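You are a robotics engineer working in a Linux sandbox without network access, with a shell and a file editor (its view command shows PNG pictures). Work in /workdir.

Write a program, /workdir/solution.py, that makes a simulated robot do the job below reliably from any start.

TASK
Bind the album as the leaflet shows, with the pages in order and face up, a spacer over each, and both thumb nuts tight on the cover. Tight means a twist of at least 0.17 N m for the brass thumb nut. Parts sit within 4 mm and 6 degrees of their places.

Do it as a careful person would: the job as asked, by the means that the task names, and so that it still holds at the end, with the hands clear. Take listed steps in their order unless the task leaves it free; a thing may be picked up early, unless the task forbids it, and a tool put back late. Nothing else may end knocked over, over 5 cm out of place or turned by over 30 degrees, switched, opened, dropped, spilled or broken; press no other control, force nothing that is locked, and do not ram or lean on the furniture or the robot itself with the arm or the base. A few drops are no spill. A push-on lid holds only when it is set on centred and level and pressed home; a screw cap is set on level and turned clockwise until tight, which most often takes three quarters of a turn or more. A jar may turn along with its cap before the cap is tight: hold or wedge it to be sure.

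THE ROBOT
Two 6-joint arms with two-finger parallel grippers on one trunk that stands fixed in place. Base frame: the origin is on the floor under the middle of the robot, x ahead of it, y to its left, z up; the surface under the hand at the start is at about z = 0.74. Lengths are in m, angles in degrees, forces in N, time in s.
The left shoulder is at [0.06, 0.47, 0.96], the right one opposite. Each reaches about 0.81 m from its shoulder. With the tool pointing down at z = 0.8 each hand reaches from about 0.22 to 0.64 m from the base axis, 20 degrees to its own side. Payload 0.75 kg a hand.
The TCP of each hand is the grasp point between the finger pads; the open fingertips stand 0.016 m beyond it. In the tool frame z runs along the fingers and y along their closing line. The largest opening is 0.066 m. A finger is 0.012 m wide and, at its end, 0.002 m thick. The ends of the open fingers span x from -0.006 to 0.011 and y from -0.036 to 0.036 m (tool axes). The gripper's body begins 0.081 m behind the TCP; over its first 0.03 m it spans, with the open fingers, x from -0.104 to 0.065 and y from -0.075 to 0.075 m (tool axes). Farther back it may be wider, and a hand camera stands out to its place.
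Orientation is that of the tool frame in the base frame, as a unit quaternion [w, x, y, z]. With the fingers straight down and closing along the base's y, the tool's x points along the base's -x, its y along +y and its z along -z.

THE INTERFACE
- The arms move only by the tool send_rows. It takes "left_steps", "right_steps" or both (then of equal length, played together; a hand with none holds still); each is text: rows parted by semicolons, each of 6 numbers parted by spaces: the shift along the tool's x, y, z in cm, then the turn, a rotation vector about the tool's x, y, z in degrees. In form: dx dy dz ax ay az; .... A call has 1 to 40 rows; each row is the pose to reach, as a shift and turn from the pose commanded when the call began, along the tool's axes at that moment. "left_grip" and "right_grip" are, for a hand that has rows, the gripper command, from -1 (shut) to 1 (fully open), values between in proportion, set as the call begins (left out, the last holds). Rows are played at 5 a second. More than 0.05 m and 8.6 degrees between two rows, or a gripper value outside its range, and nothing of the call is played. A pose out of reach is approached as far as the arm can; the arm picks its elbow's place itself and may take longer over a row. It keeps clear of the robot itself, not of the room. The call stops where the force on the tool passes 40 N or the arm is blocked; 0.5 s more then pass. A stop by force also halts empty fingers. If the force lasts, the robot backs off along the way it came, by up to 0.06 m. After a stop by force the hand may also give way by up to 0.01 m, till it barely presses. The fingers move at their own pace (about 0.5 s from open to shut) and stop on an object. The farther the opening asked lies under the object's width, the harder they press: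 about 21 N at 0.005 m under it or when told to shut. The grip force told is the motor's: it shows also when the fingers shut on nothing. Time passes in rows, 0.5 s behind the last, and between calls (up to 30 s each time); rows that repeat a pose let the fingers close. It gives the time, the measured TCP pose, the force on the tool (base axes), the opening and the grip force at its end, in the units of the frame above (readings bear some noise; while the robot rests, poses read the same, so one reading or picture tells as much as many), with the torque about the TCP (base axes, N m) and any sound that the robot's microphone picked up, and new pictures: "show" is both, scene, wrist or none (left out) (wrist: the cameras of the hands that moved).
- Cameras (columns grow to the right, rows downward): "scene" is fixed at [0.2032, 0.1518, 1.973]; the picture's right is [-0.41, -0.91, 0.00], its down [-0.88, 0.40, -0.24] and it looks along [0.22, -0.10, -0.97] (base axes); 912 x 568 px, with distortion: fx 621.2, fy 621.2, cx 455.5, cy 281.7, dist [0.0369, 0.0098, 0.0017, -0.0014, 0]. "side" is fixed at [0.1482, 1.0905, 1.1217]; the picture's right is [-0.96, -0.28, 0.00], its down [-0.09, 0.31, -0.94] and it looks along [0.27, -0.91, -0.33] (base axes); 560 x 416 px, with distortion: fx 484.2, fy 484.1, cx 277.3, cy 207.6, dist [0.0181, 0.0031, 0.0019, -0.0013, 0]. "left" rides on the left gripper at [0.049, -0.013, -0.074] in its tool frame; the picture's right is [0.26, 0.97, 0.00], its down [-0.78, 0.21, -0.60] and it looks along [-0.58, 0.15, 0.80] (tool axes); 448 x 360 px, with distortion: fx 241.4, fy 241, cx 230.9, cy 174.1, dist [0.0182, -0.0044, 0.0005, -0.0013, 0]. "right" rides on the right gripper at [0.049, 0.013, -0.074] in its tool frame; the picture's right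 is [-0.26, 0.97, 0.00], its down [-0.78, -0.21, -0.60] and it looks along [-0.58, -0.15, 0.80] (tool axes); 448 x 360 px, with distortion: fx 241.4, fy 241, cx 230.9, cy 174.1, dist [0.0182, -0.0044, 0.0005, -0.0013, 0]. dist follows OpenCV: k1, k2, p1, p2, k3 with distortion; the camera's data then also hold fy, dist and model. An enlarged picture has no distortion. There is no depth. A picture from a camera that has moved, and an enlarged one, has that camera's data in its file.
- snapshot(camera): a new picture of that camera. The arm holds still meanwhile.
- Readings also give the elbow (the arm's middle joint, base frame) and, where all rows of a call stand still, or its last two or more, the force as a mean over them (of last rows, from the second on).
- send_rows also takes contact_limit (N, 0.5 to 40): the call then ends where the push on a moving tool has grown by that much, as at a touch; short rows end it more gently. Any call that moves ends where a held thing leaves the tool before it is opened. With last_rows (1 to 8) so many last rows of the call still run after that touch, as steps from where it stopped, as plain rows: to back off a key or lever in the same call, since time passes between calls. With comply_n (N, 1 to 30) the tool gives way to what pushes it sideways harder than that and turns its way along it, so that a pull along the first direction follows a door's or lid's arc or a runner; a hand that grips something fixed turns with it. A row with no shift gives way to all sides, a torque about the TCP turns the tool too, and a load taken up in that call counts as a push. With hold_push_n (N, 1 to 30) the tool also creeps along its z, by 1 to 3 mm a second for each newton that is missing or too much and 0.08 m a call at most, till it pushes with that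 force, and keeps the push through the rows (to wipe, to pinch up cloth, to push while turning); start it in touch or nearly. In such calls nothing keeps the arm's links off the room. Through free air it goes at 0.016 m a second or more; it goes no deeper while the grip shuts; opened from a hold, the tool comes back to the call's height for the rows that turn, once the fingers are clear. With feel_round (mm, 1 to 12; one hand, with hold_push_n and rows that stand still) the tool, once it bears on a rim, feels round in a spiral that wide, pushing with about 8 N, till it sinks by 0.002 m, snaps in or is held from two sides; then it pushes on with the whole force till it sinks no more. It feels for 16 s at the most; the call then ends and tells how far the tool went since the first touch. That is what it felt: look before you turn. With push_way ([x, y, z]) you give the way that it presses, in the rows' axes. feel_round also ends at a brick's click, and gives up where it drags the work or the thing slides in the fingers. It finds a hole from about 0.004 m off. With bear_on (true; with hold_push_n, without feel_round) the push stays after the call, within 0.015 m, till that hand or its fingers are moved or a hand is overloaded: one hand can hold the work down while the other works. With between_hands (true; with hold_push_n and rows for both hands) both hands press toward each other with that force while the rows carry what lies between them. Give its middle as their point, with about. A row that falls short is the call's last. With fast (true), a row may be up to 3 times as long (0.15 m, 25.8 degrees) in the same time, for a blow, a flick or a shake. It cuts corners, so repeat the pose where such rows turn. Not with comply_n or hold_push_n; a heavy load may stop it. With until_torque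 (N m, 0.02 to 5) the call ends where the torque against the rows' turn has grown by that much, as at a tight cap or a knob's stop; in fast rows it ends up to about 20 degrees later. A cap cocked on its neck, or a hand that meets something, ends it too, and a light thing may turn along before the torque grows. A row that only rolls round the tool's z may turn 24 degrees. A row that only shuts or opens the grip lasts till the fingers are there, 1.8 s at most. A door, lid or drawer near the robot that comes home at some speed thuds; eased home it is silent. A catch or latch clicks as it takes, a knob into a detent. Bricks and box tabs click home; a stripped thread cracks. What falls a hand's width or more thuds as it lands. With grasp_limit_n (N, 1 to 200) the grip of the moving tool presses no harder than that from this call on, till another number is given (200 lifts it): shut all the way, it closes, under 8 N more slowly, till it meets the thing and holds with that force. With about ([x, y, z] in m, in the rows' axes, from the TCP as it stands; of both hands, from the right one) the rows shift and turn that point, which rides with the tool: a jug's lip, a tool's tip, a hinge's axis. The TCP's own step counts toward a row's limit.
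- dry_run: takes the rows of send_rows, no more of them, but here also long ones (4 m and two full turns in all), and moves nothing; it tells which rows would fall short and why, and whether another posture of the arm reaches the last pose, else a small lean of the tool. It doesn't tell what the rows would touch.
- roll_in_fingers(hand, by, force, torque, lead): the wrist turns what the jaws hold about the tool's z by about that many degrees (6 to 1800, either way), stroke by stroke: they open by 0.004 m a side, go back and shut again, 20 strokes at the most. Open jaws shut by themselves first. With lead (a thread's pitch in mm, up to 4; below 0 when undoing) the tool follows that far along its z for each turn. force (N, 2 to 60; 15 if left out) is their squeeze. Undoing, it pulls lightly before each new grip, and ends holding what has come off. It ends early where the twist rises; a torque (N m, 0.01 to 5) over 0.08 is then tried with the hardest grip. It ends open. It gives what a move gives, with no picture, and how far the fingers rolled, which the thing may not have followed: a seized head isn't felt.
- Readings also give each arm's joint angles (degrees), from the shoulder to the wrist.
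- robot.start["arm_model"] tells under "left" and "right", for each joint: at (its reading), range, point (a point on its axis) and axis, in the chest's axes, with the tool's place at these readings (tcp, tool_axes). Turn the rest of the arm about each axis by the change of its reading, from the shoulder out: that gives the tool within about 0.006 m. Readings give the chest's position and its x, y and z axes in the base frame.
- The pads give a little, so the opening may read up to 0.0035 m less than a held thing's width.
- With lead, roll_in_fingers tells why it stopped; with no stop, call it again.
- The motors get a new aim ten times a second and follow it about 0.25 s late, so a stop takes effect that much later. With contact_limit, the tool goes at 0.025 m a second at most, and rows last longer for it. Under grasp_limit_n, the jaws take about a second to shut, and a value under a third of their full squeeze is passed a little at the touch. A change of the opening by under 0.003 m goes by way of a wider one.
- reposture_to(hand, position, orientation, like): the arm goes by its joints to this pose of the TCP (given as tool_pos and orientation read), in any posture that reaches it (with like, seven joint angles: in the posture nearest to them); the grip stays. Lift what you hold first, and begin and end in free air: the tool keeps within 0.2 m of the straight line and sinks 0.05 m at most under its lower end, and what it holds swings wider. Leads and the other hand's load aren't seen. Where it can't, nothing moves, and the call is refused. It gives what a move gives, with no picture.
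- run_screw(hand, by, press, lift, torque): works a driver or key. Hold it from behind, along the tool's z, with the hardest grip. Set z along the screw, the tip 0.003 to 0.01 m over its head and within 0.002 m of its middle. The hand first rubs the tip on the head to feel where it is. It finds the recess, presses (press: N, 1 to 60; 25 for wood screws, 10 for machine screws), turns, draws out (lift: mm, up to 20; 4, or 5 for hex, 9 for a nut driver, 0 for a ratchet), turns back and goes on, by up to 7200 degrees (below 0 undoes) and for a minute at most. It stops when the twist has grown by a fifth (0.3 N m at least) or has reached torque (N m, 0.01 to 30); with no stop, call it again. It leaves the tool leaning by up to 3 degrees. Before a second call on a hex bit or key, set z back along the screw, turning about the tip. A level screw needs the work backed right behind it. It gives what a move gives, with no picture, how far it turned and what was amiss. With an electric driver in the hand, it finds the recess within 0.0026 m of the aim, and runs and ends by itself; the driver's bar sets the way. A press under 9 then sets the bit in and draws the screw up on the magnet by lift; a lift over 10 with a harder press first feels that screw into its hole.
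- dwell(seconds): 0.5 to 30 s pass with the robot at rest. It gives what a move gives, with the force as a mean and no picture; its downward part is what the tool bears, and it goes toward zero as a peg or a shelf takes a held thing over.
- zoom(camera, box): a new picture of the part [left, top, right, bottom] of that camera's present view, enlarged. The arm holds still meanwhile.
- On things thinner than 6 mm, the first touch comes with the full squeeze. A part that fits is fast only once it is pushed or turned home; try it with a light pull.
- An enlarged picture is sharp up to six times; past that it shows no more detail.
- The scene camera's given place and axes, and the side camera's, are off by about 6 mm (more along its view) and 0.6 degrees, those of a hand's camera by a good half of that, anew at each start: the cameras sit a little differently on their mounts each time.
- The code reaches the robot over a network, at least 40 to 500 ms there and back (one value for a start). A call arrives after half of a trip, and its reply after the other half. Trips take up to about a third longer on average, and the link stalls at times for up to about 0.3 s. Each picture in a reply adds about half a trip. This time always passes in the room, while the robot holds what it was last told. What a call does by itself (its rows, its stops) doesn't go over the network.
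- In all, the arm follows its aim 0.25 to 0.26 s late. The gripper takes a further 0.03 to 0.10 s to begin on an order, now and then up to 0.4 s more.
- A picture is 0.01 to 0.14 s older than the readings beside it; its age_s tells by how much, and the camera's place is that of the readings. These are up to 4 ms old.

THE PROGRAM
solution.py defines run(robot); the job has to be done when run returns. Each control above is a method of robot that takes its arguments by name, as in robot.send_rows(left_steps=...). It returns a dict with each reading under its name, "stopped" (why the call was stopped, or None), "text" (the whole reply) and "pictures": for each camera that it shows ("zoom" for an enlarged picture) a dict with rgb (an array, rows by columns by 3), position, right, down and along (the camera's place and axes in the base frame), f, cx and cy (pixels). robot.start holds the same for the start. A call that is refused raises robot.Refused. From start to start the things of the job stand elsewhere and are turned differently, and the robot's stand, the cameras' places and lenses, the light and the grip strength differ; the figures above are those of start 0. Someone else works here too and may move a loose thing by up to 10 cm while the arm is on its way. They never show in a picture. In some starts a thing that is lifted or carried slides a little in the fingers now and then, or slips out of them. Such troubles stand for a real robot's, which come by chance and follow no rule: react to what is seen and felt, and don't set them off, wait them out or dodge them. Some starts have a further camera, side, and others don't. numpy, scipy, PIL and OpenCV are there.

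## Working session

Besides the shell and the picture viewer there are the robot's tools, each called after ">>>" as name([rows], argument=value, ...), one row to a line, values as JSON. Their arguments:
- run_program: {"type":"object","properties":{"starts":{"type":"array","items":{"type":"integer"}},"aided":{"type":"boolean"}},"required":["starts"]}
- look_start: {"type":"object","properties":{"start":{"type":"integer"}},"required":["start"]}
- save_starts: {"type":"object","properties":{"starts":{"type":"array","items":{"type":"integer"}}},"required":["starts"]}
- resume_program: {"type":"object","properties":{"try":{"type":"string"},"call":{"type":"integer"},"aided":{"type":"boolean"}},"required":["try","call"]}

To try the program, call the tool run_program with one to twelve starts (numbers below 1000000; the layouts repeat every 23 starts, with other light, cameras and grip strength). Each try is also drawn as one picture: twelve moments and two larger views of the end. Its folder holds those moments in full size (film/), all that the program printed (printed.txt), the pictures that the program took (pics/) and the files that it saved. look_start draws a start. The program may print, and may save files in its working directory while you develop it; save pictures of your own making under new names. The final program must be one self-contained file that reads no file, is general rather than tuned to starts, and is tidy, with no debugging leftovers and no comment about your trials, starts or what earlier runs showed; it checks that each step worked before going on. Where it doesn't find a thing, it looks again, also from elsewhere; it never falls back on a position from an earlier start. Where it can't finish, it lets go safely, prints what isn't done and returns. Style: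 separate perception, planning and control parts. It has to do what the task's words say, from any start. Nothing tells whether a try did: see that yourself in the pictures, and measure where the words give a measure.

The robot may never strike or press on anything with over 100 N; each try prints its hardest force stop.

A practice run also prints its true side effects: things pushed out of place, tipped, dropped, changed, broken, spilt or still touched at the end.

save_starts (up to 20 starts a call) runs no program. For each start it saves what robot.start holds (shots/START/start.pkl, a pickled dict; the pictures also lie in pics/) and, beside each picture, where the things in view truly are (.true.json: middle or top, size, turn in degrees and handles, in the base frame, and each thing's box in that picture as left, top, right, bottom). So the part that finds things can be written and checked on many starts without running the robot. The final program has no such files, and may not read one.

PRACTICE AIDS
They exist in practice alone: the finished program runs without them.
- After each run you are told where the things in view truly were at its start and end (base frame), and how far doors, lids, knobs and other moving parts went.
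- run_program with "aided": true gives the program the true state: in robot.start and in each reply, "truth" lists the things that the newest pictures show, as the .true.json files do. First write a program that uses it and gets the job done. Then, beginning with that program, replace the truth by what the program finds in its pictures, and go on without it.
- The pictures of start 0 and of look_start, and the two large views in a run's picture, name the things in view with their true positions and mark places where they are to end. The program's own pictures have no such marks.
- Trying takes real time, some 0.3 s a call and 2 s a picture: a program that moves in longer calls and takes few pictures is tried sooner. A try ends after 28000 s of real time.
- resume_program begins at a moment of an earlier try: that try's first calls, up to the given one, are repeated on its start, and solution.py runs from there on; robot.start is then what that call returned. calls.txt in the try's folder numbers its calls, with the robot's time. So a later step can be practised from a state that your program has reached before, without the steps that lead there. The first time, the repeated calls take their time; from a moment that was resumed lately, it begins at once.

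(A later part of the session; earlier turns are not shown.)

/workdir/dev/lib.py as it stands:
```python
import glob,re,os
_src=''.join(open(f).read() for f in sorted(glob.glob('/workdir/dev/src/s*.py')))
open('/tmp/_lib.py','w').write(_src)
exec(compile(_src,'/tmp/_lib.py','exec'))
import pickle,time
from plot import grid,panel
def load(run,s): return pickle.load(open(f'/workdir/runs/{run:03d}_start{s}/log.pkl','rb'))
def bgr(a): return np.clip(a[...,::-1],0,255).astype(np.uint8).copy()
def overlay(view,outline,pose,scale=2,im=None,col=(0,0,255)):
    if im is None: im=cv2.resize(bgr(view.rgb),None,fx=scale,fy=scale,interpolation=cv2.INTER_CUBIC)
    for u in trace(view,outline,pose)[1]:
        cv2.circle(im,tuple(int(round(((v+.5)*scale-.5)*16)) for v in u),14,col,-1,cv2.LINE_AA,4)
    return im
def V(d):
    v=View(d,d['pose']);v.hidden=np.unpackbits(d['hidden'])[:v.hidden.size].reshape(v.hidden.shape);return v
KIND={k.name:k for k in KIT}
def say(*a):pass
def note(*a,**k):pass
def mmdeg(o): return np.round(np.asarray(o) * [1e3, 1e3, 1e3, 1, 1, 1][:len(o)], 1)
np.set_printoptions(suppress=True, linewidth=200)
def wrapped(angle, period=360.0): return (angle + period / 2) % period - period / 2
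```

```bash
cd /workdir/dev; cat src/s8_nuts.py src/s9_main.py
```

```text
class Fastener:
    """Runs the thumb nuts down the posts and tightens them, guided by the worker's own camera."""

    CLOSE_UP = [90, 30, 370, 255]
    HOVER, PLUNGE, HIGH = 2.5 * MM, 8 * MM, 46 * MM
    STARTED, SEATED, PITCH = POST_TOP - 4 * MM, level_of(len(STACK)), 0.8 * MM
    OPEN, STROKE = 50 * MM, 150
    PRESS, SNUG, TIGHT = 12.0, 0.12, 0.24
    GRIP = Grasp(NUT, ((0, 0, 5.3 * MM), 90, 24 * MM), 180, 0).hold

    def __init__(self, bench):
        self.bench, self.arm = bench, bench.arms[WORKER]
        self.hold = None
        self.play = np.eye(4)
        self.begun = set()

    def post(self, y):
        """The frame at the foot of a post."""
        return self.bench.album.pose @ shift(y=y * MM) @ self.play

    def find_cover(self, view, anew=False):
        """Takes the album's pose from that of its cover."""
        lift = shift(z=self.SEATED - COVER.thickness)
        pose, share = sight_cover(view, self.bench.album.pose @ lift, anew)
        say("cover share %.2f" % share, mmdeg(offset(self.bench.album.pose @ lift, pose)))  # DEV
        note("cover", view=view, pose=pose, guess=self.bench.album.pose @ lift)  # DEV
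        if share < 0.45:
            raise Trouble("the album is not where it was")
        self.bench.album.pose = flat(*pose[:2, 3], yaw_of(pose), pose[2, 3] - lift[2, 3])

    def come_over(self, y):
        """Takes the hand high over a post, with its camera over the cover, and finds the album."""
        self.bench.park(WATCHER)
        self.play = np.eye(4)
        hover = self.post(y) @ shift(z=POST_TOP + self.HIGH) @ self.hold
        if self.bench.move:
            self.bench.carry_to(hover, show="wrist")
        else:
            self.bench.travel(self.arm, hover, grip=self.OPEN, show="wrist")
        self.find_cover(self.arm.take_bearings(), anew=True)

    def measure(self, y, with_post=False):
        """Finds the held nut and the album in a close-up; gives the nut's pose at the post."""
        view = self.arm.view(self.CLOSE_UP)
        nut, share = sight_nut(view, self.arm.pose @ inverse(self.hold), 4 * MM, 1.5 * MM)
        say("held nut share %.2f" % share, mmdeg(offset(self.arm.pose @ inverse(self.hold), nut)))  # DEV
        note("nut", view=view, pose=nut)  # DEV
        if share < 0.4:
            raise Trouble("the nut is not in the hand as it should be")
        self.hold = inverse(nut) @ self.arm.pose
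        view.hide_prism(nut, 1.08 * NUT.body, NUT.thickness)
        self.find_cover(view)
        if with_post:
            foot = self.bench.album.pose @ shift(y=y * MM)
            pose, share = sight_post(view, foot)
            say("post share %.2f" % share, np.round(place_of(inverse(foot) @ pose) * 1e3, 2))  # DEV
            if share < 0.5:
                raise Trouble("the post is not where it should be")
            self.play = shift(*place_of(inverse(foot) @ pose)[:2])
        say("nut rel", np.round(offset(np.eye(4), inverse(self.post(y)) @ nut) * [1e3, 1e3, 1e3, 1, 1, 1], 2))  # DEV
        return inverse(self.post(y)) @ nut

    def start_nut(self, y):
        """Sets a nut on a post and gives it its first turn."""
        hold = self.bench.fetch(NUT)
        thing = self.bench.move.thing
        self.hold = turn(z=-np.degrees(np.arctan2(hold[1, 0], hold[0, 0]))) @ hold
        self.come_over(y)
        self.arm.settle(self.post(y) @ shift(z=POST_TOP + self.HIGH) @ self.hold, 0.8)
        self.measure(y, with_post=True)
        for dx, dy in ((0, 0), (0, 0), (0.9, 0), (-0.9, 0), (0, 0.9), (0, -0.9)):
            self.arm.settle(self.post(y) @ shift(z=POST_TOP + 6 * MM) @ self.hold, 0.8)
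            self.measure(y)
            nut = self.post(y) @ shift(dx * MM, dy * MM, POST_TOP + self.HOVER)
            self.arm.line_up(nut @ self.hold, place_of(nut)[None], 0.45 * MM)
            self.arm.sink(nut @ self.hold, raised(nut, -self.PLUNGE) @ self.hold, 0.002)
            say("plunged", mmdeg(offset(self.post(y), self.arm.pose @ inverse(self.hold))))  # DEV
            place = place_of(self.measure(y))
            if place[2] < (POST_TOP + self.STARTED) / 2 and length(place[:2]) < 2 * MM:
                break
        else:
            raise Trouble("the nut does not go on its post")
        self.begun.add(y)
        self.bench.use_up(thing)
        try:
            self.stroke(self.STROKE, 23, self.SNUG, 0.7 * self.PRESS)
        finally:
            self.bench.let_go()

    def stroke(self, end, step, torque, press):
        """Turns the gripped nut while pressing the album to the table; tells whether the torque rose."""
        z0 = self.arm.pose[2, 3]  # DEV
        self.arm.bear_down(press)
        force = self.arm.read("force")  # DEV
        start = self.arm.q[5]  # DEV
        z1 = self.arm.pose[2, 3]  # DEV
        stopped = self.arm.roll(end, step, until_torque=torque)
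        say("stroke", torque, stopped, "%.0f" % (self.arm.q[5] - start), force, self.arm.read("opening"), self.arm.read("moment"), "z %.1f %.1f %.1f" % ((z0 - TABLE) / MM, (z1 - z0) / MM, (self.arm.pose[2, 3] - z0) / MM), self.arm.read("force")[2])  # DEV
        if not stopped:
            self.arm.bear_down(0.0)
        return stopped and self.arm.read("opening") > 18 * MM

    def find_nut(self, y):
        """Goes with open fingers to the nut on a post; gives its pose, or None if it is not there."""
        self.hold = self.GRIP
        self.come_over(y)
        guess = self.post(y) @ shift(z=(self.STARTED + self.SEATED) / 2)
        self.arm.settle(raised(guess, 0.018) @ self.GRIP, 0.8)
        view = self.arm.view(self.CLOSE_UP)
        nut, share = sight_nut(view, guess, 4 * MM, 2 * MM)
        say("find nut share %.2f" % share, mmdeg(offset(self.post(y), nut)))  # DEV
        note("nut", view=view, pose=nut)  # DEV
        return nut if share > 0.5 else None

    def take_hold(self, nut):
        """Turns the open hand back, centres it on a nut and grips; gives the nut's pose."""
        self.arm.roll(-self.STROKE, 23, grip=self.OPEN, show="wrist")
        for _ in range(3):
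            view = self.arm.view()
            seen, share = sight_nut(view, nut, 5 * MM, 0.5 * MM)
            say("regrip share %.2f" % share, mmdeg(offset(nut, seen))[:3])  # DEV
            note("nut", view=view, pose=seen)  # DEV
            if share < 0.6:
                raise Trouble("the nut is not on its post")
            self.bench.album.pose = shift(*offset(nut, seen)[:2]) @ self.bench.album.pose
            nut = flat(*seen[:2, 3], np.degrees(np.arctan2(*self.arm.pose[1::-1, 0])), nut[2, 3])
            miss = offset(nut @ self.GRIP, self.arm.pose)
            say("  miss", mmdeg(miss))  # DEV
            if length(miss[:2]) < 1.1 * MM and abs(miss[2]) < 1.2 * MM and length(miss[3:]) < 1.3:
                break
            self.arm.settle(nut @ self.GRIP, 0.6, show="wrist")
        self.arm.move(self.arm.pose, grip=32 * MM)
        self.arm.set_grip(0.0)
        say("gripped", self.arm.read("opening"))  # DEV
        if not 18 * MM < self.arm.read("opening") < 26 * MM:
            raise Trouble("the fingers missed the nut")
        return nut

    def drive(self, nut, snug=False):
        """Runs a nut down in quick strokes until it is snug, then slowly until it is tight."""
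        seat = self.bench.album.pose[2, 3] + self.SEATED
        for _ in range(16):
            nut = self.take_hold(nut)
            start, height = self.arm.q[5], self.arm.pose[2, 3]
            if snug:
                stopped = self.stroke(start + 64, 4, self.TIGHT, self.PRESS)
            else:
                stopped = self.stroke(self.STROKE, 23, self.SNUG, self.PRESS)
            advance = self.arm.q[5] - start
            hand = self.arm.pose
            self.arm.move(hand, hand, raised(hand, height - hand[2, 3]), grip=self.OPEN)
            if snug and stopped:
                return
            snug = stopped
            nut = raised(nut, -np.clip(advance / 360 * self.PITCH, 0, max(nut[2, 3] - seat, 0)))
        raise Trouble("the nut does not get tight")

    def fasten(self, y):
        """Puts a nut on a post, unless it is there, and makes it tight."""
        nut = self.find_nut(y) if y in self.begun else None
        if nut is None:
            if y in self.begun:
                self.begun.remove(y)
                self.bench.loose.append(NUT)
            self.start_nut(y)
            nut = self.post(y) @ shift(z=self.STARTED - self.PITCH / 2)
        self.drive(nut)

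    def check(self, y):
        """Sees that a nut sits on the cover and tries it again, as the stack may have settled under the other."""
        nut = self.find_nut(y)
        if nut is None or (inverse(self.post(y)) @ nut)[2, 3] > self.SEATED + 2.5 * MM:
            raise Trouble("the nut does not sit on the cover")
        self.drive(self.post(y) @ shift(z=self.SEATED), snug=True)


# =============================================================================
# The job
# =============================================================================

def steps_of(bench):
    binder, fastener = Binder(bench), Fastener(bench)
    return ([("mapping the table", bench.set_up), ("setting out the back", bench.set_out_back)]
            + [(f"threading the {kind.name}", functools.partial(binder.add, kind)) for kind in STACK]
            + [("fastening a nut", functools.partial(fastener.fasten, y)) for y in POSTS]
            + [("checking a nut", functools.partial(fastener.check, y)) for y in 2 * POSTS])


def work(bench, steps):
    """Takes the steps in order, each in several attempts; gives the names of those that are not done."""
    troubles = (Trouble, bench.robot.Refused, ValueError, cv2.error)

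    def insist(action):
        for _ in range(3):
            with contextlib.suppress(*troubles):
                return action()
            say("stand down failed")  # DEV

    for index, (name, step) in enumerate(steps):
        checkpoint(name, (bench, steps[index:]))  # DEV
        for _ in range(6):
            try:
                step()
                break
            except troubles as trouble:
                print(f"While {name}: {trouble}")
                say("TROUBLE", name, trouble, "" if isinstance(trouble, Trouble) else traceback.format_exc())  # DEV
                insist(bench.recover)
        else:
            return [name for name, _ in steps[index:]]
    insist(bench.stand_down)
    return []


def run(robot):
    bench = Bench(robot)
    undone = work(bench, steps_of(bench))
    print("Not done: " + ", ".join(undone) if undone else "The album is bound.")
```

```bash
cd /workdir/dev; cat src/s7_bind.py; cat f5.py; cat i2.py
```

```text
# =============================================================================
# Control: binding
# =============================================================================

class Watch:
    """The watcher at its post, which tells where a part is on or over the posts."""

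    def __init__(self, bench):
        self.bench, self.arm = bench, bench.arms[WATCHER]
        self.watched = self.album = self.between = self.wide = self.fix = self.post = None

    def take_post(self):
        """Brings the camera to the posts, unless it is there, and finds them."""
        if self.watched is not self.bench.album:
            self.watched, self.between, self.post = self.bench.album, None, None
            self.album = shift(*self.bench.drift(WATCHER) - self.bench.drift(WORKER)) @ self.watched.pose
        for _ in range(3):
            hand = watch_pose(self.album)[0]
            miss = offset(hand, self.arm.pose)
            if self.post is self.arm.command and length(miss[:3]) < 0.015 and length(miss[3:]) < 3:
                break
            self.bench.travel(self.arm, hand, grip=WIDEST, show="wrist")
            self.wide = self.arm.take_bearings()
            self.post = self.arm.command
            self.fix = self.wide.pose @ inverse(View(self.arm.reply["pictures"][WATCHER]).pose)
            before = self.album  # DEV
            self.find_album(self.wide, 20 * MM)
            say("post", self.wide.levelled, mmdeg(self.arm.error)[2:], mmdeg(offset(before, self.album)))  # DEV
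            note("post", view=self.wide, album=self.album, count=self.bench.count)  # DEV

    def find_album(self, view, reach):
        """Measures the album and passes its pose on to the worker."""
        pose, share = track_album(view, self.album, self.bench.count, reach)
        self.share = share  # DEV
        if share < 0.45:
            note("lost", view=view, album=self.album, count=self.bench.count)  # DEV
            self.post = None
            raise Trouble("the album is not where it was")
        self.album = pose
        if self.between is None:
            self.between = self.bench.album.pose[:2, 3] - pose[:2, 3]
        self.bench.album.pose = flat(*pose[:2, 3] + self.between, yaw_of(pose))

    def shift_album(self, by):
        """Corrects where the worker takes the album to be."""
        self.between += by
        self.bench.album.pose = shift(*by) @ self.bench.album.pose

    def close_up(self):
        corners = self.wide.project(carry(self.album, [[-0.016, 0, 0], [0.14, 0, POST_TOP + 0.01]]))
        middle, half = corners.mean(0), (np.ptp(corners[:, 1]) / 2 + 5) * np.array([1.245, 1])
        box = [int(value) for value in np.r_[middle - half, middle + half].clip(0, np.tile(self.wide.size, 2))]
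        view = View(self.bench.robot.zoom(camera=WATCHER, box=box)["pictures"]["zoom"])
        self.wide.pose = view.pose = self.fix @ view.pose
        view.levelled = self.wide.levelled
        return view

    def locate(self, kind, guess, reach, held=False, touched=False):
        """The pose of a part in the album's frame, and the share of its outline that fits."""
        view = self.close_up()
        before = self.album  # DEV
        pose, share = sight_part(view, kind, self.album @ guess, reach, held, touched)
        view.blocks.append(block(kind, pose, 1))
        note("sight", view=view, kind=kind.name, part=pose, before=before, guess=guess, count=self.bench.count, reading=self.bench.arms[WORKER].reading, held=held, blocks=view.blocks)  # DEV
        self.find_album(view, 3 * MM)
        say("sight", kind.name, "share %.2f %.2f" % (share, self.share), "rel", np.round(offset(np.eye(4), inverse(self.album) @ pose) * [1e3, 1e3, 1e3, 1, 1, 1], 1), "surprise", mmdeg(offset(guess, inverse(self.album) @ pose)), "album", mmdeg(offset(before, self.album))[[0, 1, 2, 5]])  # DEV
        return inverse(self.album) @ pose, share


class Binder:
    """Threads pages, spacers and the cover on the posts."""

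    HOVER, PLUNGE, PAST_THREAD = 2.5 * MM, 8 * MM, 61 * MM
    HOLES = np.array([[0, y * MM, 0] for y in POSTS])

    def __init__(self, bench):
        self.bench, self.arm = bench, bench.arms[WORKER]
        self.watch = Watch(bench)
        self.hold = self.offered = None
        self.touched = False

    @property
    def album(self):
        return self.bench.album.pose

    @property
    def top(self):
        return level_of(self.bench.count)

    @property
    def held(self):
        """The held part's pose in the album's frame."""
        return inverse(self.album) @ self.arm.pose @ inverse(self.hold)

    def hand_for(self, pose):
        return self.album @ pose @ self.hold

    def assume(self, pose):
        self.hold = inverse(self.album @ pose) @ self.arm.pose

    def measure(self, kind, reach):
        """Has the watcher tell where the held part is."""
        pose, share = self.watch.locate(kind, self.held, reach, True, self.touched)
        if share < 0.5:
            raise Trouble(f"the {kind.name} is not in the hand as it should be")
        self.assume(pose)
        return pose

    def offer(self, kind):
        """Brings a part over the posts and into the watcher's sight."""
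        self.hold = self.bench.fetch(kind)
        self.offered, self.touched = self.bench.move.thing, False
        options = {"show": "wrist"} if kind is SPACER else {}
        self.bench.carry_to(self.hand_for(shift(z=POST_TOP + 0.014)), **options)
        if options:
            self.arm.take_bearings()
        self.watch.take_post()
        expected = self.held
        pose = self.measure(kind, 10 * MM)
        self.watch.shift_album(-0.7 * offset(self.album @ expected, self.album @ pose)[:2])
        self.assume(pose)

    def hover(self):
        self.arm.settle(self.hand_for(shift(z=POST_TOP + 6 * MM)), 0.8)

    def snag(self, kind, height):
        """Where the higher hole lies from its post, unless both holes are down on their posts to about a height."""
        miss = carry(self.measure(kind, 4 * MM), self.HOLES) - self.HOLES
        if miss[:, 2].max() > height + 3.4 * MM or length(miss[:, :2]).max() > 3 * MM:
            return miss[miss[:, 2].argmax(), :2]
        return None

    def enter(self, kind, aside):
        """Lines the holes up over the posts and sinks the part; tells whether both holes have followed."""
        start = shift(*aside, POST_TOP + self.HOVER)
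        end = raised(start, -self.PLUNGE)
        self.arm.line_up(self.hand_for(start), carry(self.album @ start, self.HOLES), 0.42 * MM)
        self.touched = True
        self.arm.sink(self.hand_for(start), self.hand_for(end), 0.002)
        return self.snag(kind, end[2, 3]) is None

    def pass_step(self, kind):
        """Sinks the part past the step under the threads, easing it sideways off that; tells whether it has passed."""
        self.arm.sink(self.arm.pose, self.hand_for(shift(z=self.PAST_THREAD)), 0.002)
        for sweep in (1.5, 3.5, 5, 6.5, 8):
            snag = self.snag(kind, self.PAST_THREAD)
            if snag is None:
                return True
            say("SWEEP", np.round(snag * 1e3, 1))  # DEV
            self.arm.move(self.hand_for(shift(*-sweep * MM * unit(snag), self.PAST_THREAD)), step=0.002)
        return self.snag(kind, self.PAST_THREAD) is None

    def thread(self, kind):
        """Gets both holes onto the posts, or leaves the part clear of them."""
        try:
            for aside in ((0, 0), (0, 0), (-0.8, 0), (0.8, 0), (0, 0.7), (0, -0.7), (-1.5, 0), (1.5, 0)):
                self.hover()
                self.measure(kind, 3 * MM)
                if self.enter(kind, np.array(aside) * MM) and self.pass_step(kind):
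                    return
            raise Trouble(f"the {kind.name} does not go on the posts")
        except Trouble:
            self.hover()
            raise

    def lower(self, kind):
        """Slides the threaded part down, lets go of it there and rises."""
        with contextlib.suppress(Trouble):
            if self.top < self.PAST_THREAD - 0.015:
                self.arm.sink(self.arm.pose, self.hand_for(shift(z=self.top + 2 * MM)), 0.008)
                self.measure(kind, 4 * MM)
            self.arm.sink(self.arm.pose, self.hand_for(shift(z=self.top - 0.5 * MM)))
        self.bench.let_go()
        self.arm.move(raised(self.arm.pose, TABLE + OVER_POSTS - self.arm.pose[2, 3]))

    def is_seated(self, kind):
        """Whether the part lies on the stack with the posts through its holes."""
        seat = shift(z=self.top)
        for _ in range(2):
            with contextlib.suppress(Trouble):
                self.watch.take_post()
                pose, share = self.watch.locate(kind, seat, 3 * MM)
                if share > 0.6 and length(carry(pose, self.HOLES) - carry(seat, self.HOLES)).max() < 3.2 * MM:
                    return True
        return False

    def add(self, kind):
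        """Puts the next part on the stack, unless an earlier attempt has left it there."""
        if not (self.offered and self.is_seated(kind)):
            self.offered = None
            self.offer(kind)
            self.thread(kind)
            self.lower(kind)
            if not self.is_seated(kind):
                self.offered.pose, self.bench.lost = self.album @ shift(z=self.top), (self.offered, WORKER)
                raise Trouble(f"the {kind.name} does not lie on the stack")
        self.bench.use_up(self.offered)
        self.bench.count, self.offered = self.bench.count + 1, None
        self.bench.album.top = self.top
# true turn of the nut in the last strokes
from lib import *
import sys
for f in sorted(sum((glob.glob(f'../runs/{int(r):03d}_*/log.pkl') for r in sys.argv[1:]),[])):
    calls=[d for t,d in pickle.load(open(f,'rb')) if t=='call']
    st=[(int(l.split()[0][1:-1]),l.split()) for l in open(f.replace('log.pkl','say.txt')) if ' stroke ' in l]
    def state(rng,p):
        for i in rng:
            if not 0<=i<len(calls): break
            c=calls[i];T=c['reply'].get('truth') or []
            if not('show' in c['kw'] or c['name'] in('zoom','snapshot')): continue
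            cov=[t for t in T if 'cover' in t['name']];N=[t for t in T if 'nut' in t['name'] and length(np.array(t['centre'][:2])-p)<.025]
            if cov and N: return N[0]['yaw']-cov[0]['yaw']
    out=[]
    for n,l in st:
        if l[2]=='0.12' and l[3]=='False': continue
        p=np.array(calls[n-1]['reply']['right_tool_pos'][:2])
        a,b=state(range(n-2,n-9,-1),p),state(range(n,n+14),p)
        out.append(f"{'F' if l[2]=='0.12' else 's'}{'' if l[3]=='True' else '!'}{l[4]}:"+('?' if a is None or b is None else '%d'%wrapped(a-b-(120 if l[2]=='0.12' else 0))if l[2]!='0.12' else '%d'%((a-b)%360)))
    print(f[8:-8],' '.join(out[:14]))
from lib import *
import sys
run,s,a,b=map(int,sys.argv[1:5]);key=sys.argv[5]
L=load(run,s);n=0;last=None
for tag,d in L:
    if tag=='call':
        n+=1
        if a<=n<=b:
            r=d['reply']
            print(n,d['name'],np.round(r.get('right_tool_pos',[0]),4),r.get('right_opening'),[(t['centre'],t['yaw'],t['tilt']) for t in r.get('truth',[]) if key in t['name']])
```

```bash
cd /workdir/dev; cat src/s6_job.py
```

```text
# =============================================================================
# Control: handling parts on the table
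# =============================================================================

class Bench:
    """Both arms, the table and the loose parts on it."""

    def __init__(self, robot):
        self.robot = robot
        self.arms = {side: Arm(robot, side) for side in LINKAGES}
        self.drifts = {side: [] for side in LINKAGES}
        self.loose, self.ghosts = list(KIT), []
        self.scene = self.planner = self.move = self.lost = None
        self.mapped = False
        self.count = 0

    @property
    def album(self):
        return self.planner.album

    def set_up(self):
        """Calibrates the hand cameras against the wall and maps the table."""
        for arm in self.arms.values():
            for pitch in (80, 95, 65):
                arm.reposture(shift(0.40, arm.linkage.shoulder[1], 1.15) @ turn(y=-pitch) @ DOWN)
                picture = self.robot.zoom(camera=arm.side, box=[110, 55, 350, 248])["pictures"]["zoom"]
                mount, share = camera_mount(View(picture, arm.mount), arm.read("opening"))
                say("mount", arm.side, "%.2f" % share, mmdeg(offset(arm.mount, mount)))  # DEV
                if share > 0.8:
                    arm.mount = mount
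                    break
            arm.reposture(berth(arm.side))
        view = View(self.robot.snapshot(camera="scene")["pictures"]["scene"])
        camera = pose_from_grid(view)
        self.scene = view.pose = view.pose if camera is None else camera
        self.planner = Planner(Table(view))
        say("table", camera is not None, np.round([self.planner.table.near, self.planner.table.left, self.planner.table.right, self.planner.table.leaflet[:, 0].min()], 3))  # DEV
        self.map_things(view)

    def park(self, *sides):
        for side in sides or self.arms:
            if length(place_of(self.arms[side].pose) - place_of(berth(side))) > 0.06:
                self.travel(self.arms[side], berth(side), grip=WIDEST)

    def map_things(self, view=None):
        """Finds the loose parts with the scene camera; those that it misses stay on the map until a hand does too."""
        if view is None:
            self.park()
            view = View(self.robot.snapshot(camera="scene")["pictures"]["scene"], self.scene)
        if self.album:
            self.map_album(view)
        fallen = [thing for thing in self.planner.things if thing.fallen]
        known = fallen + ([self.album] if self.album else [])
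        seen = survey(view, self.planner.table, self.missing(fallen), known, self.ghosts)
        things = fallen + seen
        for old in self.planner.things:
            if not old.fallen and old.kind in self.missing(things) and all(overlap(old, new) < 0.2 for new in seen):
                things.append(old)
        self.planner.things, self.mapped = things, True
        say("map", len(things), "of", len(self.loose), [(t.kind.name, round(t.score, 2)) for t in things if t.score < 0.62])  # DEV
        note("map", view=view, things=[(t.kind.name, t.pose, t.score) for t in things])  # DEV

    def map_album(self, view):
        """Follows the album, by its uppermost broad part, if that has clearly moved."""
        album = self.album
        count = max(index for index, kind in enumerate(KIT[:self.count + 1]) if kind is not SPACER)
        kind, level = KIT[count], level_of(count) - KIT[count].thickness
        yaws = yaw_of(album.pose) + np.arange(-75, 76, 5)
        match = search(view, kind, album.middle, (0.16, 0.16), yaws, z=TABLE + level)[0]
        pose = fit_outline(view, kind.outline, match.pose, LYING, (2, 1.5, 1))[0]
        pose = shift(*self.drift(WORKER)) @ flat(*pose[:2, 3], yaw_of(pose))
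        change = offset(album.pose, pose)
        say("map album %.2f" % match.score, mmdeg(change))  # DEV
        if match.score > 0.6 and (length(change[:2]) > 0.008 or abs(change[5]) > 2.5):
            self.planner.album = Thing(BACK, pose)
            self.album.top = album.top

    def drift(self, side):
        """How far an arm's positions lie from the scene camera's."""
        return np.median(self.drifts[side] or [(0, 0)], axis=0)

    def missing(self, things):
        """The kinds of the loose parts that are not among some things."""
        return list((collections.Counter(self.loose) - collections.Counter(t.kind for t in things)).elements())

    def look_down(self, side, point):
        """A hand camera's view of a point on the table from above."""
        self.park(*(other for other in self.arms if other != side))
        self.travel(self.arms[side], overlook(side, point), grip=WIDEST, show="wrist")
        return self.arms[side].take_bearings()

    def scan(self):
        """Looks for missing parts with the hand cameras, from places all over the table."""
        planner = self.planner
        for side, point in scan_points():
            if not self.missing(planner.things):
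                break
            view = self.look_down(side, point)
            planner.things += survey(view, planner.table, self.missing(planner.things), planner.standing,
                                     region=(point, (0.26, 0.26)))
            say("scan", side, [k.name for k in self.missing(planner.things)])  # DEV
            note("scan", view=view)  # DEV

    def twins_of(self, thing):
        """The poses of the other parts that look like a thing, on the table or on the posts."""
        poses = [other.pose for other in self.planner.things if other.kind is thing.kind and other is not thing]
        if self.album and thing.kind is NUT:
            poses += [self.album.pose @ shift(0, y * MM, self.album.top) for y in POSTS]
        if thing.kind is KIT[self.count] is SPACER:
            poses.append(self.album.pose @ shift(z=self.album.top - thing.top))
        return poses

    def find_lost(self):
        """Looks for a thing where it fell, from several sides, and notes whether it lies on something."""
        (thing, side), self.lost = self.lost, None
        others = [other for other in self.planner.standing if other is not thing]
        guesses = resting_poses(thing.kind, thing.middle, others)
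        for aside in ((0, 0, 0), (0.06, 0.04, 0), (-0.04, -0.06, 0)):
            view = self.look_down(side, thing.middle + aside)
            for twin in self.twins_of(thing):
                view.hide_prism(twin, 1.2 * thing.kind.body, thing.top)
            pose, quality = spot_fallen(view, thing.kind, guesses, 0.12)
            say("find lost", thing.kind.name, "quality %.2f" % quality, mmdeg(offset(thing.pose, pose)), "z %.1f lean %.1f" % ((carry(pose, thing.kind.middle)[2] - TABLE) / MM, lean_of(pose)))  # DEV
            note("fallen", view=view, kind=thing.kind.name, pose=pose, before=thing.pose, others=[(o.kind.name, o.pose, o.top) for o in others], count=self.count)  # DEV
            if quality > 1.0:
                thing.pose, thing.score = pose, 0.0
                thing.fallen = any(gaps_to(other.footprint, thing.kind, pose[None]) < 0.01 for other in others)
                if not thing.fallen:
                    thing.pose = flat(*pose[:2, 3], yaw_of(pose))
                return
        self.planner.things.remove(thing)

    def travel(self, arm, goal, load=None, **options):
        arm.move(*self.planner.route(arm.side, arm.pose, goal, load), step=0.045, far=True, **options)

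    def carry_to(self, goal, **options):
        """Travels with the held thing."""
        thing, side, grasp, _ = self.move
        body = np.c_[thing.kind.body, np.zeros(len(thing.kind.body))]
        self.travel(self.arms[side], goal, carry(inverse(grasp.hold), body), **options)
        if not self.holds(self.arms[side], grasp):
            raise Trouble(f"the {thing.kind.name} slipped out")

    def look(self, arm, thing, spread):
        """Places a thing anew from the hand camera's newest picture; gives how far it lay from the map's pose."""
        view = arm.take_bearings()
        if thing.fallen:
            pose, quality = spot_fallen(view, thing.kind, [thing.pose], spread, np.arange(-9, 10, 3))
        else:
            pose, quality = spot(view, thing, spread)
        say("look", arm.side, thing.kind.name, "grid", view.levelled, "quality %.2f" % quality, "moved", mmdeg(offset(thing.pose, pose)), "err", mmdeg(arm.error)[2:])  # DEV
        note("look", view=view, kind=thing.kind.name, pose=pose, before=thing.pose, q=arm.q, error=arm.error, side=arm.side)  # DEV
        if thing.fallen and quality < 1.0:
            self.lost = thing, arm.side
            raise Trouble(f"the {thing.kind.name} does not lie as it seemed")
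        if not thing.fallen and quality < 1.15:
            self.planner.things.remove(thing)
            self.ghosts.append(thing)
            raise Trouble(f"the {thing.kind.name} is not where it was")
        change = offset(thing.pose, pose)
        thing.pose = pose
        return change

    def pick(self, move):
        """Takes a thing, guided by the hand's camera. Gives its hold, or None if the thing calls for a new plan."""
        thing, side, grasp, goal = move
        arm = self.arms[side]
        if side == WATCHER:
            self.park(WORKER)
        elif goal is not None or thing.middle[1] > -0.24:
            self.park(WATCHER)
        self.planner.mishaps[grasp] += 1
        for height, spread in zip((0.11, 0.06) if thing.kind is BACK else (0.08, 0.03), (0.03, 0.008)):
            hover = thing.pose @ grasp.reach @ shift(z=-height)
            if spread > 0.01:
                self.travel(arm, hover, grip=WIDEST, show="wrist")
            else:
                arm.move(hover, show="wrist")
            change = self.look(arm, thing, spread)
            if (length(change[:3]) > spread or length(change[3:]) > 8
                    or arm.linkage.slack(arm.joints_at(thing.pose @ grasp.reach)) < 1):
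                return None
            if spread > 0.01 and thing.score:
                self.drifts[side].append(change[:2])
        if goal is None and thing.kind is NUT and lies_collar_up(arm.view(), thing.pose):
            self.turn_over(thing)
            return None
        hand = thing.pose @ grasp.reach
        arm.move(hand @ shift(z=-0.016), grip=grasp.opening)
        arm.move(hand, step=0.006)
        say("grasp off", mmdeg(offset(hand, arm.pose)))  # DEV
        self.mapped = False
        if grasp.rough:
            arm.shut_gently()
        else:
            arm.set_grip(0.0, rows=4)
        say("closed", arm.read("opening"), arm.read("finger_force"), "off", mmdeg(offset(hand, arm.pose)))  # DEV
        if not self.holds(arm, grasp):
            raise Trouble(f"the fingers missed the {thing.kind.name}")
        self.planner.mishaps[grasp] -= 1
        self.move, thing.held = move, True
        return inverse(thing.pose) @ arm.pose

    @staticmethod
    def holds(arm, grasp):
        return (1.5 * MM if grasp.width < 10 * MM else 16 * MM) < arm.read("opening") < grasp.width + 5 * MM

    def let_go(self):
        thing, side, grasp, _ = self.move
        self.move, thing.held = None, False
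        self.arms[side].set_grip(grasp.opening)

    def place(self, pose):
        """Carries the held thing to a pose on the table and lets go."""
        thing, side, grasp, _ = self.move
        arm, hand = self.arms[side], pose @ grasp.hold
        self.carry_to(raised(hand, 0.02))
        arm.move(raised(hand, -1.5 * MM), step=0.006)
        say("placed", arm.read("opening"), mmdeg(offset(hand, arm.pose)))  # DEV
        thing.fallen &= pose is thing.pose
        thing.pose, thing.score = pose, 0.0
        self.let_go()
        arm.move(raised(hand, 0.03))

    def turn_over(self, nut):
        """Stands a nut on its rim and, with the fingertips, tips it on to its other face."""
        arm = self.arms[WORKER]
        move, spot = self.planner.upending_move(nut)
        hold = self.pick(move)
        if hold is None:
            return
        self.place(raised(move.pose, -2.5 * MM) @ hold @ inverse(move.grasp.hold))
        nut.pose = spot @ shift(-0.016)
        self.travel(arm, spot @ TIPPING[0], grip=10 * MM, show="wrist")
        note("rim", view=arm.view(), pose=spot)  # DEV
        arm.take_bearings()
        arm.move(*(spot @ hand for hand in TIPPING), step=0.008)

    def fetch(self, kind):
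        """Moves things until the back lies at its site, or the worker holds another kind ready for the posts."""
        for _ in range(16):
            if kind in self.missing(self.planner.things) and not any(t.kind is kind for t in self.planner.things):
                self.map_things()
                self.scan()
            move = self.planner.rescue() or (self.planner.next_move if self.mapped else self.planner.direct_move)(kind)
            if move is None:
                self.map_things()
                continue
            say("move", move.thing.kind.name, move.side, "tilt", move.grasp.tilt, "rough" * int(move.grasp.rough), np.round(move.thing.middle[:2], 3), "->", None if move.pose is None else (np.round(move.pose[:2, 3], 3), round(yaw_of(move.pose))))  # DEV
            hold = self.pick(move)
            if hold is None:
                continue
            if move.pose is None:
                return hold
            self.place(shift(*self.drift(move.side)) @ move.pose)
            if self.planner.is_site(move):
                return hold
        raise Trouble(f"the {kind.name} cannot be brought within reach")

    def use_up(self, thing):
        """Takes a thing off the list of loose parts."""
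        if thing in self.planner.things:
            self.planner.things.remove(thing)
        self.loose.remove(thing.kind)

    def set_out_back(self):
        """Brings the back to where both arms can work on it."""
        if self.missing(self.planner.things):
            self.scan()
        self.fetch(BACK)
        self.planner.album = next(thing for thing in self.planner.things if thing.kind is BACK)
        self.use_up(self.album)

    def put_back(self):
        """Puts the thing in the hand back where it lay, or notes where it has left the hand."""
        thing, side, grasp, _ = self.move
        arm = self.arms[side]
        if self.holds(arm, grasp):
            with contextlib.suppress(Trouble):
                self.place(thing.pose)
        if self.move:
            thing.pose, self.lost = arm.pose @ inverse(grasp.hold), (thing, side)
            self.let_go()

    def stand_down(self):
        """Frees the hands and takes them out of the way."""
        for side in (WATCHER, WORKER):
            arm = self.arms[side]
            if self.move and self.move.side == side:
                self.put_back()
            if arm.read("opening") < 40 * MM:
                arm.set_grip(44 * MM)
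            with contextlib.suppress(Stopped):
                self.park(side)
            if arm.pose[2, 3] < TABLE + OVER_POSTS:
                arm.move(raised(arm.pose, OVER_POSTS))
            arm.reposture(berth(side))
        self.mapped = False

    def recover(self):
        """Clears the hands away after a step has failed, and sees how things lie."""
        self.stand_down()
        if self.lost:
            self.find_lost()
        if self.planner:
            self.map_things()
```

```bash
cd /workdir/dev; grep -n "stroke\|TROUBLE\|CHECKPOINT\|find nut" ../runs/053_start148/say.txt | tail -50; python - <<'E'
from lib import *
L=load(53,148);n=0
for tag,d in L:
    if tag=='call':
        n+=1
        r=d['reply']
        t=r.get('text','')
        if n>560 and ('sound' in t or 'crack' in t or 'hear' in t): print(n,[l for l in t.split('\n') if 'sound' in l or 'crack' in l or 'hear' in l])
E
python i2.py 53 148 640 733 nut | awk '{$3="";$4="";$5="";print}' | grep "\[(" | cut -c1-200 | awk 'NR%3==0'
```

```text
1:[0] CHECKPOINT mapping the table
6:[7] CHECKPOINT setting out the back
20:[28] CHECKPOINT threading the orange page
52:[78] CHECKPOINT threading the spacer
83:[119] CHECKPOINT threading the green page
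100:[146] CHECKPOINT threading the spacer
131:[190] CHECKPOINT threading the purple page
164:[239] CHECKPOINT threading the spacer
200:[288] CHECKPOINT threading the yellow page
228:[332] CHECKPOINT threading the spacer
259:[377] CHECKPOINT threading the pink page
287:[422] CHECKPOINT threading the spacer
317:[465] CHECKPOINT threading the cover
338:[494] CHECKPOINT fastening a nut
361:[514] stroke 0.12 False 238 [-1.8, -1.2, 9.7] 0.0213 [0.24, -0.01, 0.05] z 70.4 -0.1 -0.6 5.5
367:[522] stroke 0.12 False 300 [0.1, 0.5, 10.5] 0.023 [0.04, -0.06, 0.1] z 73.0 -0.4 -1.6 11.2
373:[530] stroke 0.12 False 299 [1.3, 0.6, 10.6] 0.0213 [-0.06, -0.01, 0.05] z 73.5 -1.8 -3.0 9.8
379:[538] stroke 0.12 False 299 [1.1, 1.4, 10.0] 0.0227 [0.13, -0.03, 0.04] z 71.4 -0.3 -1.9 10.6
385:[546] stroke 0.12 False 299 [0.9, 1.0, 11.3] 0.0216 [0.07, 0.08, 0.05] z 70.5 -0.4 -3.2 12.0
393:[555] stroke 0.12 False 299 [1.8, 1.3, 9.9] 0.0227 [0.05, -0.03, 0.1] z 70.1 -0.3 -1.8 8.4
397:[562] stroke 0.12 False 299 [-2.1, -1.2, 11.2] 0.0213 [-0.02, -0.11, 0.11] z 70.7 -0.4 -3.4 8.0
404:[570] stroke 0.12 True 251 [0.5, -0.7, 9.6] 0.021 [0.0, -0.16, -0.12] z 69.5 -0.3 -4.9 1.3
411:[577] stroke 0.24 True 27 [0.9, 0.9, 12.4] 0.0216 [0.1, -0.07, -0.03] z 68.4 -1.3 -4.2 1.0
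412:[578] CHECKPOINT fastening a nut
434:[595] stroke 0.12 False 228 [4.4, 3.0, 11.3] 0.0213 [0.08, 0.11, 0.04] z 70.1 -0.3 -1.1 6.8
442:[604] stroke 0.12 False 300 [-0.8, -0.6, 11.1] 0.0213 [-0.04, 0.11, 0.01] z 75.3 -1.9 -4.3 10.8
448:[612] stroke 0.12 False 299 [-0.9, -0.4, 13.0] 0.023 [-0.02, 0.1, 0.04] z 74.2 -0.6 -2.5 11.9
456:[622] stroke 0.12 False 300 [0.6, 1.3, 12.9] 0.0213 [0.09, 0.05, 0.02] z 75.9 -0.9 -4.5 9.1
462:[630] stroke 0.12 False 300 [4.0, 1.4, 12.2] 0.0213 [0.01, 0.02, 0.1] z 74.6 -1.2 -4.6 11.6
470:[639] stroke 0.12 False 299 [-0.1, -0.4, 12.9] 0.023 [0.12, -0.08, 0.02] z 72.0 -0.5 -3.3 11.7
474:[646] stroke 0.12 False 299 [-0.4, -1.3, 11.2] 0.0216 [0.11, 0.0, 0.08] z 71.4 -2.1 -3.2 13.1
481:[654] stroke 0.12 True 201 [0.5, 0.1, 12.0] 0.0213 [0.04, -0.06, -0.19] z 72.7 -1.2 -7.6 1.0
490:[663] stroke 0.24 True 52 [2.7, 2.4, 12.4] 0.0218 [-0.07, -0.12, -0.22] z 72.7 -2.0 -5.7 0.8
491:[664] CHECKPOINT checking a nut
493:[667] find nut share 0.93 [-0.9 -1.1 65.4  0.   0.  -0. ]
500:[673] stroke 0.24 True 32 [0.5, 0.5, 13.2] 0.0216 [0.02, 0.0, -0.14] z 69.4 -0.3 -4.6 1.6
501:[674] CHECKPOINT checking a nut
503:[677] find nut share 0.93 [-0.7  0.6 63.7 -0.   0.   0. ]
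512:[685] stroke 0.24 True 38 [-0.8, -0.3, 13.3] 0.0218 [0.02, -0.15, 0.01] z 71.9 -0.7 -6.1 -0.3
513:[686] CHECKPOINT checking a nut
515:[689] find nut share 0.92 [-0.8 -1.  65.7  0.   0.  -0. ]
523:[697] stroke 0.24 False 63 [1.0, 0.6, 13.3] 0.0216 [0.07, 0.09, 0.07] z 69.0 -0.4 -5.2 5.7
532:[707] stroke 0.12 True 199 [-0.4, 0.0, 13.2] 0.023 [0.05, 0.02, -0.17] z 69.1 -0.7 -5.4 1.4
539:[714] stroke 0.24 True 12 [-0.5, 0.2, 14.1] 0.0216 [0.13, -0.13, -0.12] z 69.0 -0.4 -2.4 0.1
540:[715] CHECKPOINT checking a nut
542:[716] TROUBLE checking a nut the album is not where it was 
546:[723] find nut share 0.97 [-0.2  0.9 63.9 -0.  -0.   0. ]
553:[729] stroke 0.24 True 17 [2.3, 1.6, 11.5] 0.0216 [0.09, -0.16, 0.0] z 72.2 -0.4 -1.9 0.1
642 send_rows    0.8275] 0.0498 [([0.507, -0.248, 0.812], -82.0, 0), ([0.446, -0.267, 0.811], 180.0, 0)]
645 send_rows    0.8247] 0.0216 [([0.507, -0.248, 0.812], -71.0, 0), ([0.446, -0.267, 0.811], -180.0, 0)]
648 send_rows    0.8254] 0.0504 [([0.507, -0.248, 0.811], -9.0, 0), ([0.446, -0.267, 0.811], -180.0, 0)]
651 send_rows    0.8281] 0.0325 [([0.507, -0.248, 0.811], -9.0, 0), ([0.446, -0.267, 0.811], -180.0, 0)]
654 send_rows    0.8208] 0.0213 [([0.507, -0.248, 0.811], -174.0, 0), ([0.446, -0.268, 0.811], -180.0, 0)]
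657 send_rows    0.8273] 0.0504 [([0.507, -0.248, 0.811], -174.0, 0), ([0.446, -0.268, 0.811], -180.0, 0)]
660 send_rows    0.8281] 0.0322 [([0.507, -0.248, 0.811], -174.0, 0), ([0.446, -0.268, 0.811], -180.0, 0)]
663 send_rows    0.8222] 0.0218 [([0.506, -0.25, 0.811], 168.0, 0), ([0.445, -0.269, 0.811], -180.0, 0)]
666 send_rows    0.8447] 0.0498 [([0.506, -0.25, 0.811], 168.0, 0), ([0.445, -0.269, 0.811], -180.0, 0)]
670 send_rows    0.8252] 0.0319 [([0.506, -0.25, 0.811], 168.0, 0), ([0.445, -0.269, 0.811], -180.0, 0)]
673 send_rows    0.8205] 0.0216 [([0.506, -0.251, 0.811], 167.0, 0), ([0.445, -0.27, 0.811], 172.0, 0)]
676 send_rows    0.8463] 0.0504 [([0.506, -0.251, 0.811], 167.0, 0), ([0.445, -0.27, 0.811], 172.0, 0)]
680 send_rows    0.8257] 0.0504 [([0.506, -0.251, 0.811], 167.0, 0), ([0.445, -0.27, 0.811], 172.0, 0)]
683 send_rows    0.8273] 0.0227 [([0.506, -0.251, 0.811], 168.0, 0), ([0.445, -0.27, 0.811], 172.0, 0)]
686 send_rows    0.8246] 0.0498 [([0.506, -0.251, 0.811], 167.0, 0), ([0.445, -0.27, 0.811], 172.0, 0)]
690 send_rows    0.8437] 0.0498 [([0.506, -0.251, 0.811], 167.0, 0), ([0.445, -0.27, 0.811], 172.0, 0)]
693 send_rows    0.8251] 0.0498 [([0.506, -0.251, 0.811], 167.0, 0), ([0.445, -0.27, 0.811], 172.0, 0)]
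696 send_rows    0.8244] 0.023 [([0.506, -0.251, 0.811], 167.0, 0), ([0.445, -0.269, 0.811], 172.0, 0)]
699 send_rows    0.8234] 0.0504 [([0.504, -0.252, 0.811], 167.0, 0), ([0.443, -0.27, 0.811], 136.0, 0)]
702 send_rows    0.8254] 0.0504 [([0.504, -0.252, 0.811], 167.0, 0), ([0.443, -0.27, 0.811], 136.0, 0)]
705 send_rows    0.8249] 0.023 [([0.505, -0.251, 0.811], 167.0, 0), ([0.444, -0.27, 0.811], 135.0, 0)]
708 send_rows    0.8236] 0.0498 [([0.504, -0.274, 0.811], 145.0, 0), ([0.44, -0.268, 0.81], -30.0, 0)]
711 send_rows    0.8248] 0.0319 [([0.504, -0.274, 0.811], 145.0, 0), ([0.44, -0.268, 0.81], -30.0, 0)]
714 send_rows    0.8224] 0.0216 [([0.504, -0.273, 0.811], 145.0, 0), ([0.44, -0.267, 0.81], -31.0, 0)]
717 reposture_to    0.8781] 0.0496 [([0.504, -0.273, 0.811], 145.0, 0), ([0.44, -0.267, 0.81], -31.0, 0)]
721 send_rows    0.8815] 0.0496 [([0.504, -0.273, 0.811], 145.0, 0), ([0.44, -0.267, 0.81], -31.0, 0)]
725 send_rows    0.8276] 0.0496 [([0.504, -0.273, 0.811], 145.0, 0), ([0.44, -0.267, 0.81], -31.0, 0)]
728 send_rows    0.8274] 0.0218 [([0.504, -0.273, 0.81], 145.0, 0), ([0.44, -0.267, 0.81], -30.0, 0)]
731 reposture_to    0.8261] 0.0498 [([0.504, -0.273, 0.811], 139.0, 0), ([0.44, -0.267, 0.81], -31.0, 0)]
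```

```bash
cd /workdir/dev; grep -n "stroke\|TROUBLE\|CHECKPOINT\|find nut" ../runs/053_start147/say.txt | tail -50; tail -30 ../runs/053_start147/printed.txt; ls ../runs/053_start147
```

```text
175:[250] CHECKPOINT threading the spacer
197:[287] CHECKPOINT threading the yellow page
226:[332] CHECKPOINT threading the spacer
271:[393] CHECKPOINT threading the pink page
302:[439] CHECKPOINT threading the spacer
327:[478] CHECKPOINT threading the cover
350:[507] CHECKPOINT fastening a nut
353:[508] TROUBLE fastening a nut the nut is not where it was 
377:[531] stroke 0.12 False 195 [0.3, 0.2, 8.5] 0.0215 [-0.05, -0.04, 0.12] z 72.6 0.0 -1.0 5.6
385:[541] stroke 0.12 False 299 [3.0, 1.5, 12.0] 0.0228 [0.06, -0.14, 0.11] z 73.9 -1.1 -2.3 7.2
393:[550] stroke 0.12 False 300 [2.2, 2.4, 10.1] 0.0215 [0.06, 0.01, 0.08] z 72.0 -0.4 -2.8 10.7
401:[560] stroke 0.12 False 298 [3.1, 2.7, 10.5] 0.0228 [0.05, -0.1, 0.11] z 73.4 -0.3 -1.7 9.1
407:[568] stroke 0.12 False 299 [1.8, 0.8, 10.2] 0.0215 [-0.06, 0.16, 0.06] z 70.8 -0.3 -2.8 10.3
413:[576] stroke 0.12 False 299 [-0.1, -0.4, 11.0] 0.0215 [-0.06, 0.02, 0.06] z 71.4 -0.3 -2.9 7.9
419:[584] stroke 0.12 False 299 [1.9, 0.6, 10.7] 0.0215 [-0.15, -0.03, 0.11] z 69.3 -0.2 -2.8 5.5
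426:[592] stroke 0.12 True 238 [3.1, 2.2, 9.3] 0.0209 [0.06, -0.15, -0.15] z 70.9 -0.5 -3.1 1.6
435:[601] stroke 0.24 True 9 [-0.1, 0.9, 14.9] 0.022 [0.02, 0.08, -0.04] z 68.7 -0.3 -2.6 -0.5
436:[602] CHECKPOINT fastening a nut
445:[611] TROUBLE fastening a nut the right arm was sent out of reach 
495:[659] stroke 0.12 False 202 [2.3, 1.4, 2.0] 0.0215 [0.04, -0.06, 0.11] z 75.7 -0.9 -2.7 6.9
503:[669] stroke 0.12 False 299 [1.5, 0.5, 10.0] 0.0215 [-0.01, 0.13, 0.07] z 76.4 -0.3 -3.3 6.9
511:[679] stroke 0.12 False 299 [2.7, 2.2, 11.0] 0.023 [0.07, -0.12, 0.12] z 75.1 -0.5 -2.0 8.5
515:[686] stroke 0.12 False 298 [-1.2, -0.3, 11.5] 0.0215 [0.05, 0.04, 0.05] z 76.3 -0.9 -3.5 4.6
523:[696] stroke 0.12 False 299 [3.9, 3.0, 8.7] 0.0215 [0.14, -0.15, 0.09] z 74.3 -0.9 -3.1 6.2
529:[704] stroke 0.12 False 299 [1.3, 1.7, 10.4] 0.023 [-0.04, 0.12, 0.07] z 73.6 -0.5 -2.1 10.6
535:[712] stroke 0.12 False 299 [1.0, -0.1, 11.0] 0.0215 [0.07, 0.03, 0.03] z 72.8 -0.5 -2.6 6.9
544:[722] stroke 0.12 True 254 [4.1, 3.0, 9.8] 0.0198 [0.09, -0.19, -0.32] z 71.0 -0.9 -3.1 1.0
546:[724] TROUBLE fastening a nut the nut is not on its post 
550:[732] find nut share 0.98 [ 0.3  0.9 63.6 -0.   0.   0. ]
559:[740] stroke 0.12 True 73 [1.0, 0.9, 11.6] 0.0215 [0.02, -0.11, -0.16] z 70.2 -0.4 -5.2 0.7
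568:[748] stroke 0.24 True 62 [0.8, 1.9, 10.5] 0.0217 [0.05, -0.01, -0.12] z 69.1 -1.1 -4.5 0.3
569:[749] CHECKPOINT checking a nut
571:[752] find nut share 0.99 [ 0.4  0.2 64.7 -0.  -0.   0. ]
579:[759] stroke 0.24 False 64 [0.2, -0.1, 11.5] 0.0217 [0.05, 0.07, 0.2] z 69.2 -2.5 -4.4 5.2
581:[762] TROUBLE checking a nut the nut is not on its post 
585:[770] find nut share 0.99 [-0.   0.2 64.7  0.   0.  -0. ]
594:[778] stroke 0.24 True 22 [-1.5, -1.2, 10.5] 0.022 [0.06, 0.02, -0.06] z 70.2 -0.3 -2.6 -0.6
595:[779] CHECKPOINT checking a nut
597:[782] find nut share 0.97 [ 0.   0.8 63.5 -0.   0.  -0. ]
606:[789] stroke 0.24 True 16 [0.7, 2.3, 11.6] 0.0217 [0.09, -0.1, -0.06] z 72.2 -1.5 -4.3 -0.1
607:[790] CHECKPOINT checking a nut
609:[793] find nut share 0.99 [ 0.1  0.1 64.6 -0.  -0.  -0. ]
616:[799] stroke 0.24 True 22 [1.1, 1.2, 10.5] 0.0219 [0.06, -0.06, -0.03] z 69.6 -0.5 -3.3 -0.3
617:[800] CHECKPOINT checking a nut
619:[803] find nut share 0.97 [ 0.   0.6 63.5 -0.  -0.  -0. ]
625:[809] stroke 0.24 False 63 [0.6, -0.5, 11.2] 0.0217 [0.01, -0.03, 0.38] z 72.0 -2.2 -7.2 5.1
634:[819] stroke 0.12 True 25 [-3.0, -1.1, 10.5] 0.0 [0.09, -0.04, -0.04] z 70.2 -3.2 -5.5 0.1
636:[821] TROUBLE checking a nut the nut is not on its post 
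640:[829] find nut share 0.97 [-0.   1.1 62.9 -0.   0.  -0. ]
647:[835] stroke 0.24 True 21 [1.8, 0.5, 11.8] 0.0217 [0.08, -0.12, 0.0] z 73.2 -0.4 -3.1 -0.6
While setting out the back: the right arm was stopped in row 18 (right hand): the held thing left the tool; the commanded pose is now the measured one
While fastening a nut: the nut is not where it was
While fastening a nut: the right arm was sent out of reach
While fastening a nut: the nut is not on its post
While checking a nut: the nut is not on its post
While checking a nut: the nut is not on its post
The album is bound.
calls.txt
film
film.png
log.pkl
pics
printed.txt
say.txt
solution.py
states.pkl
```

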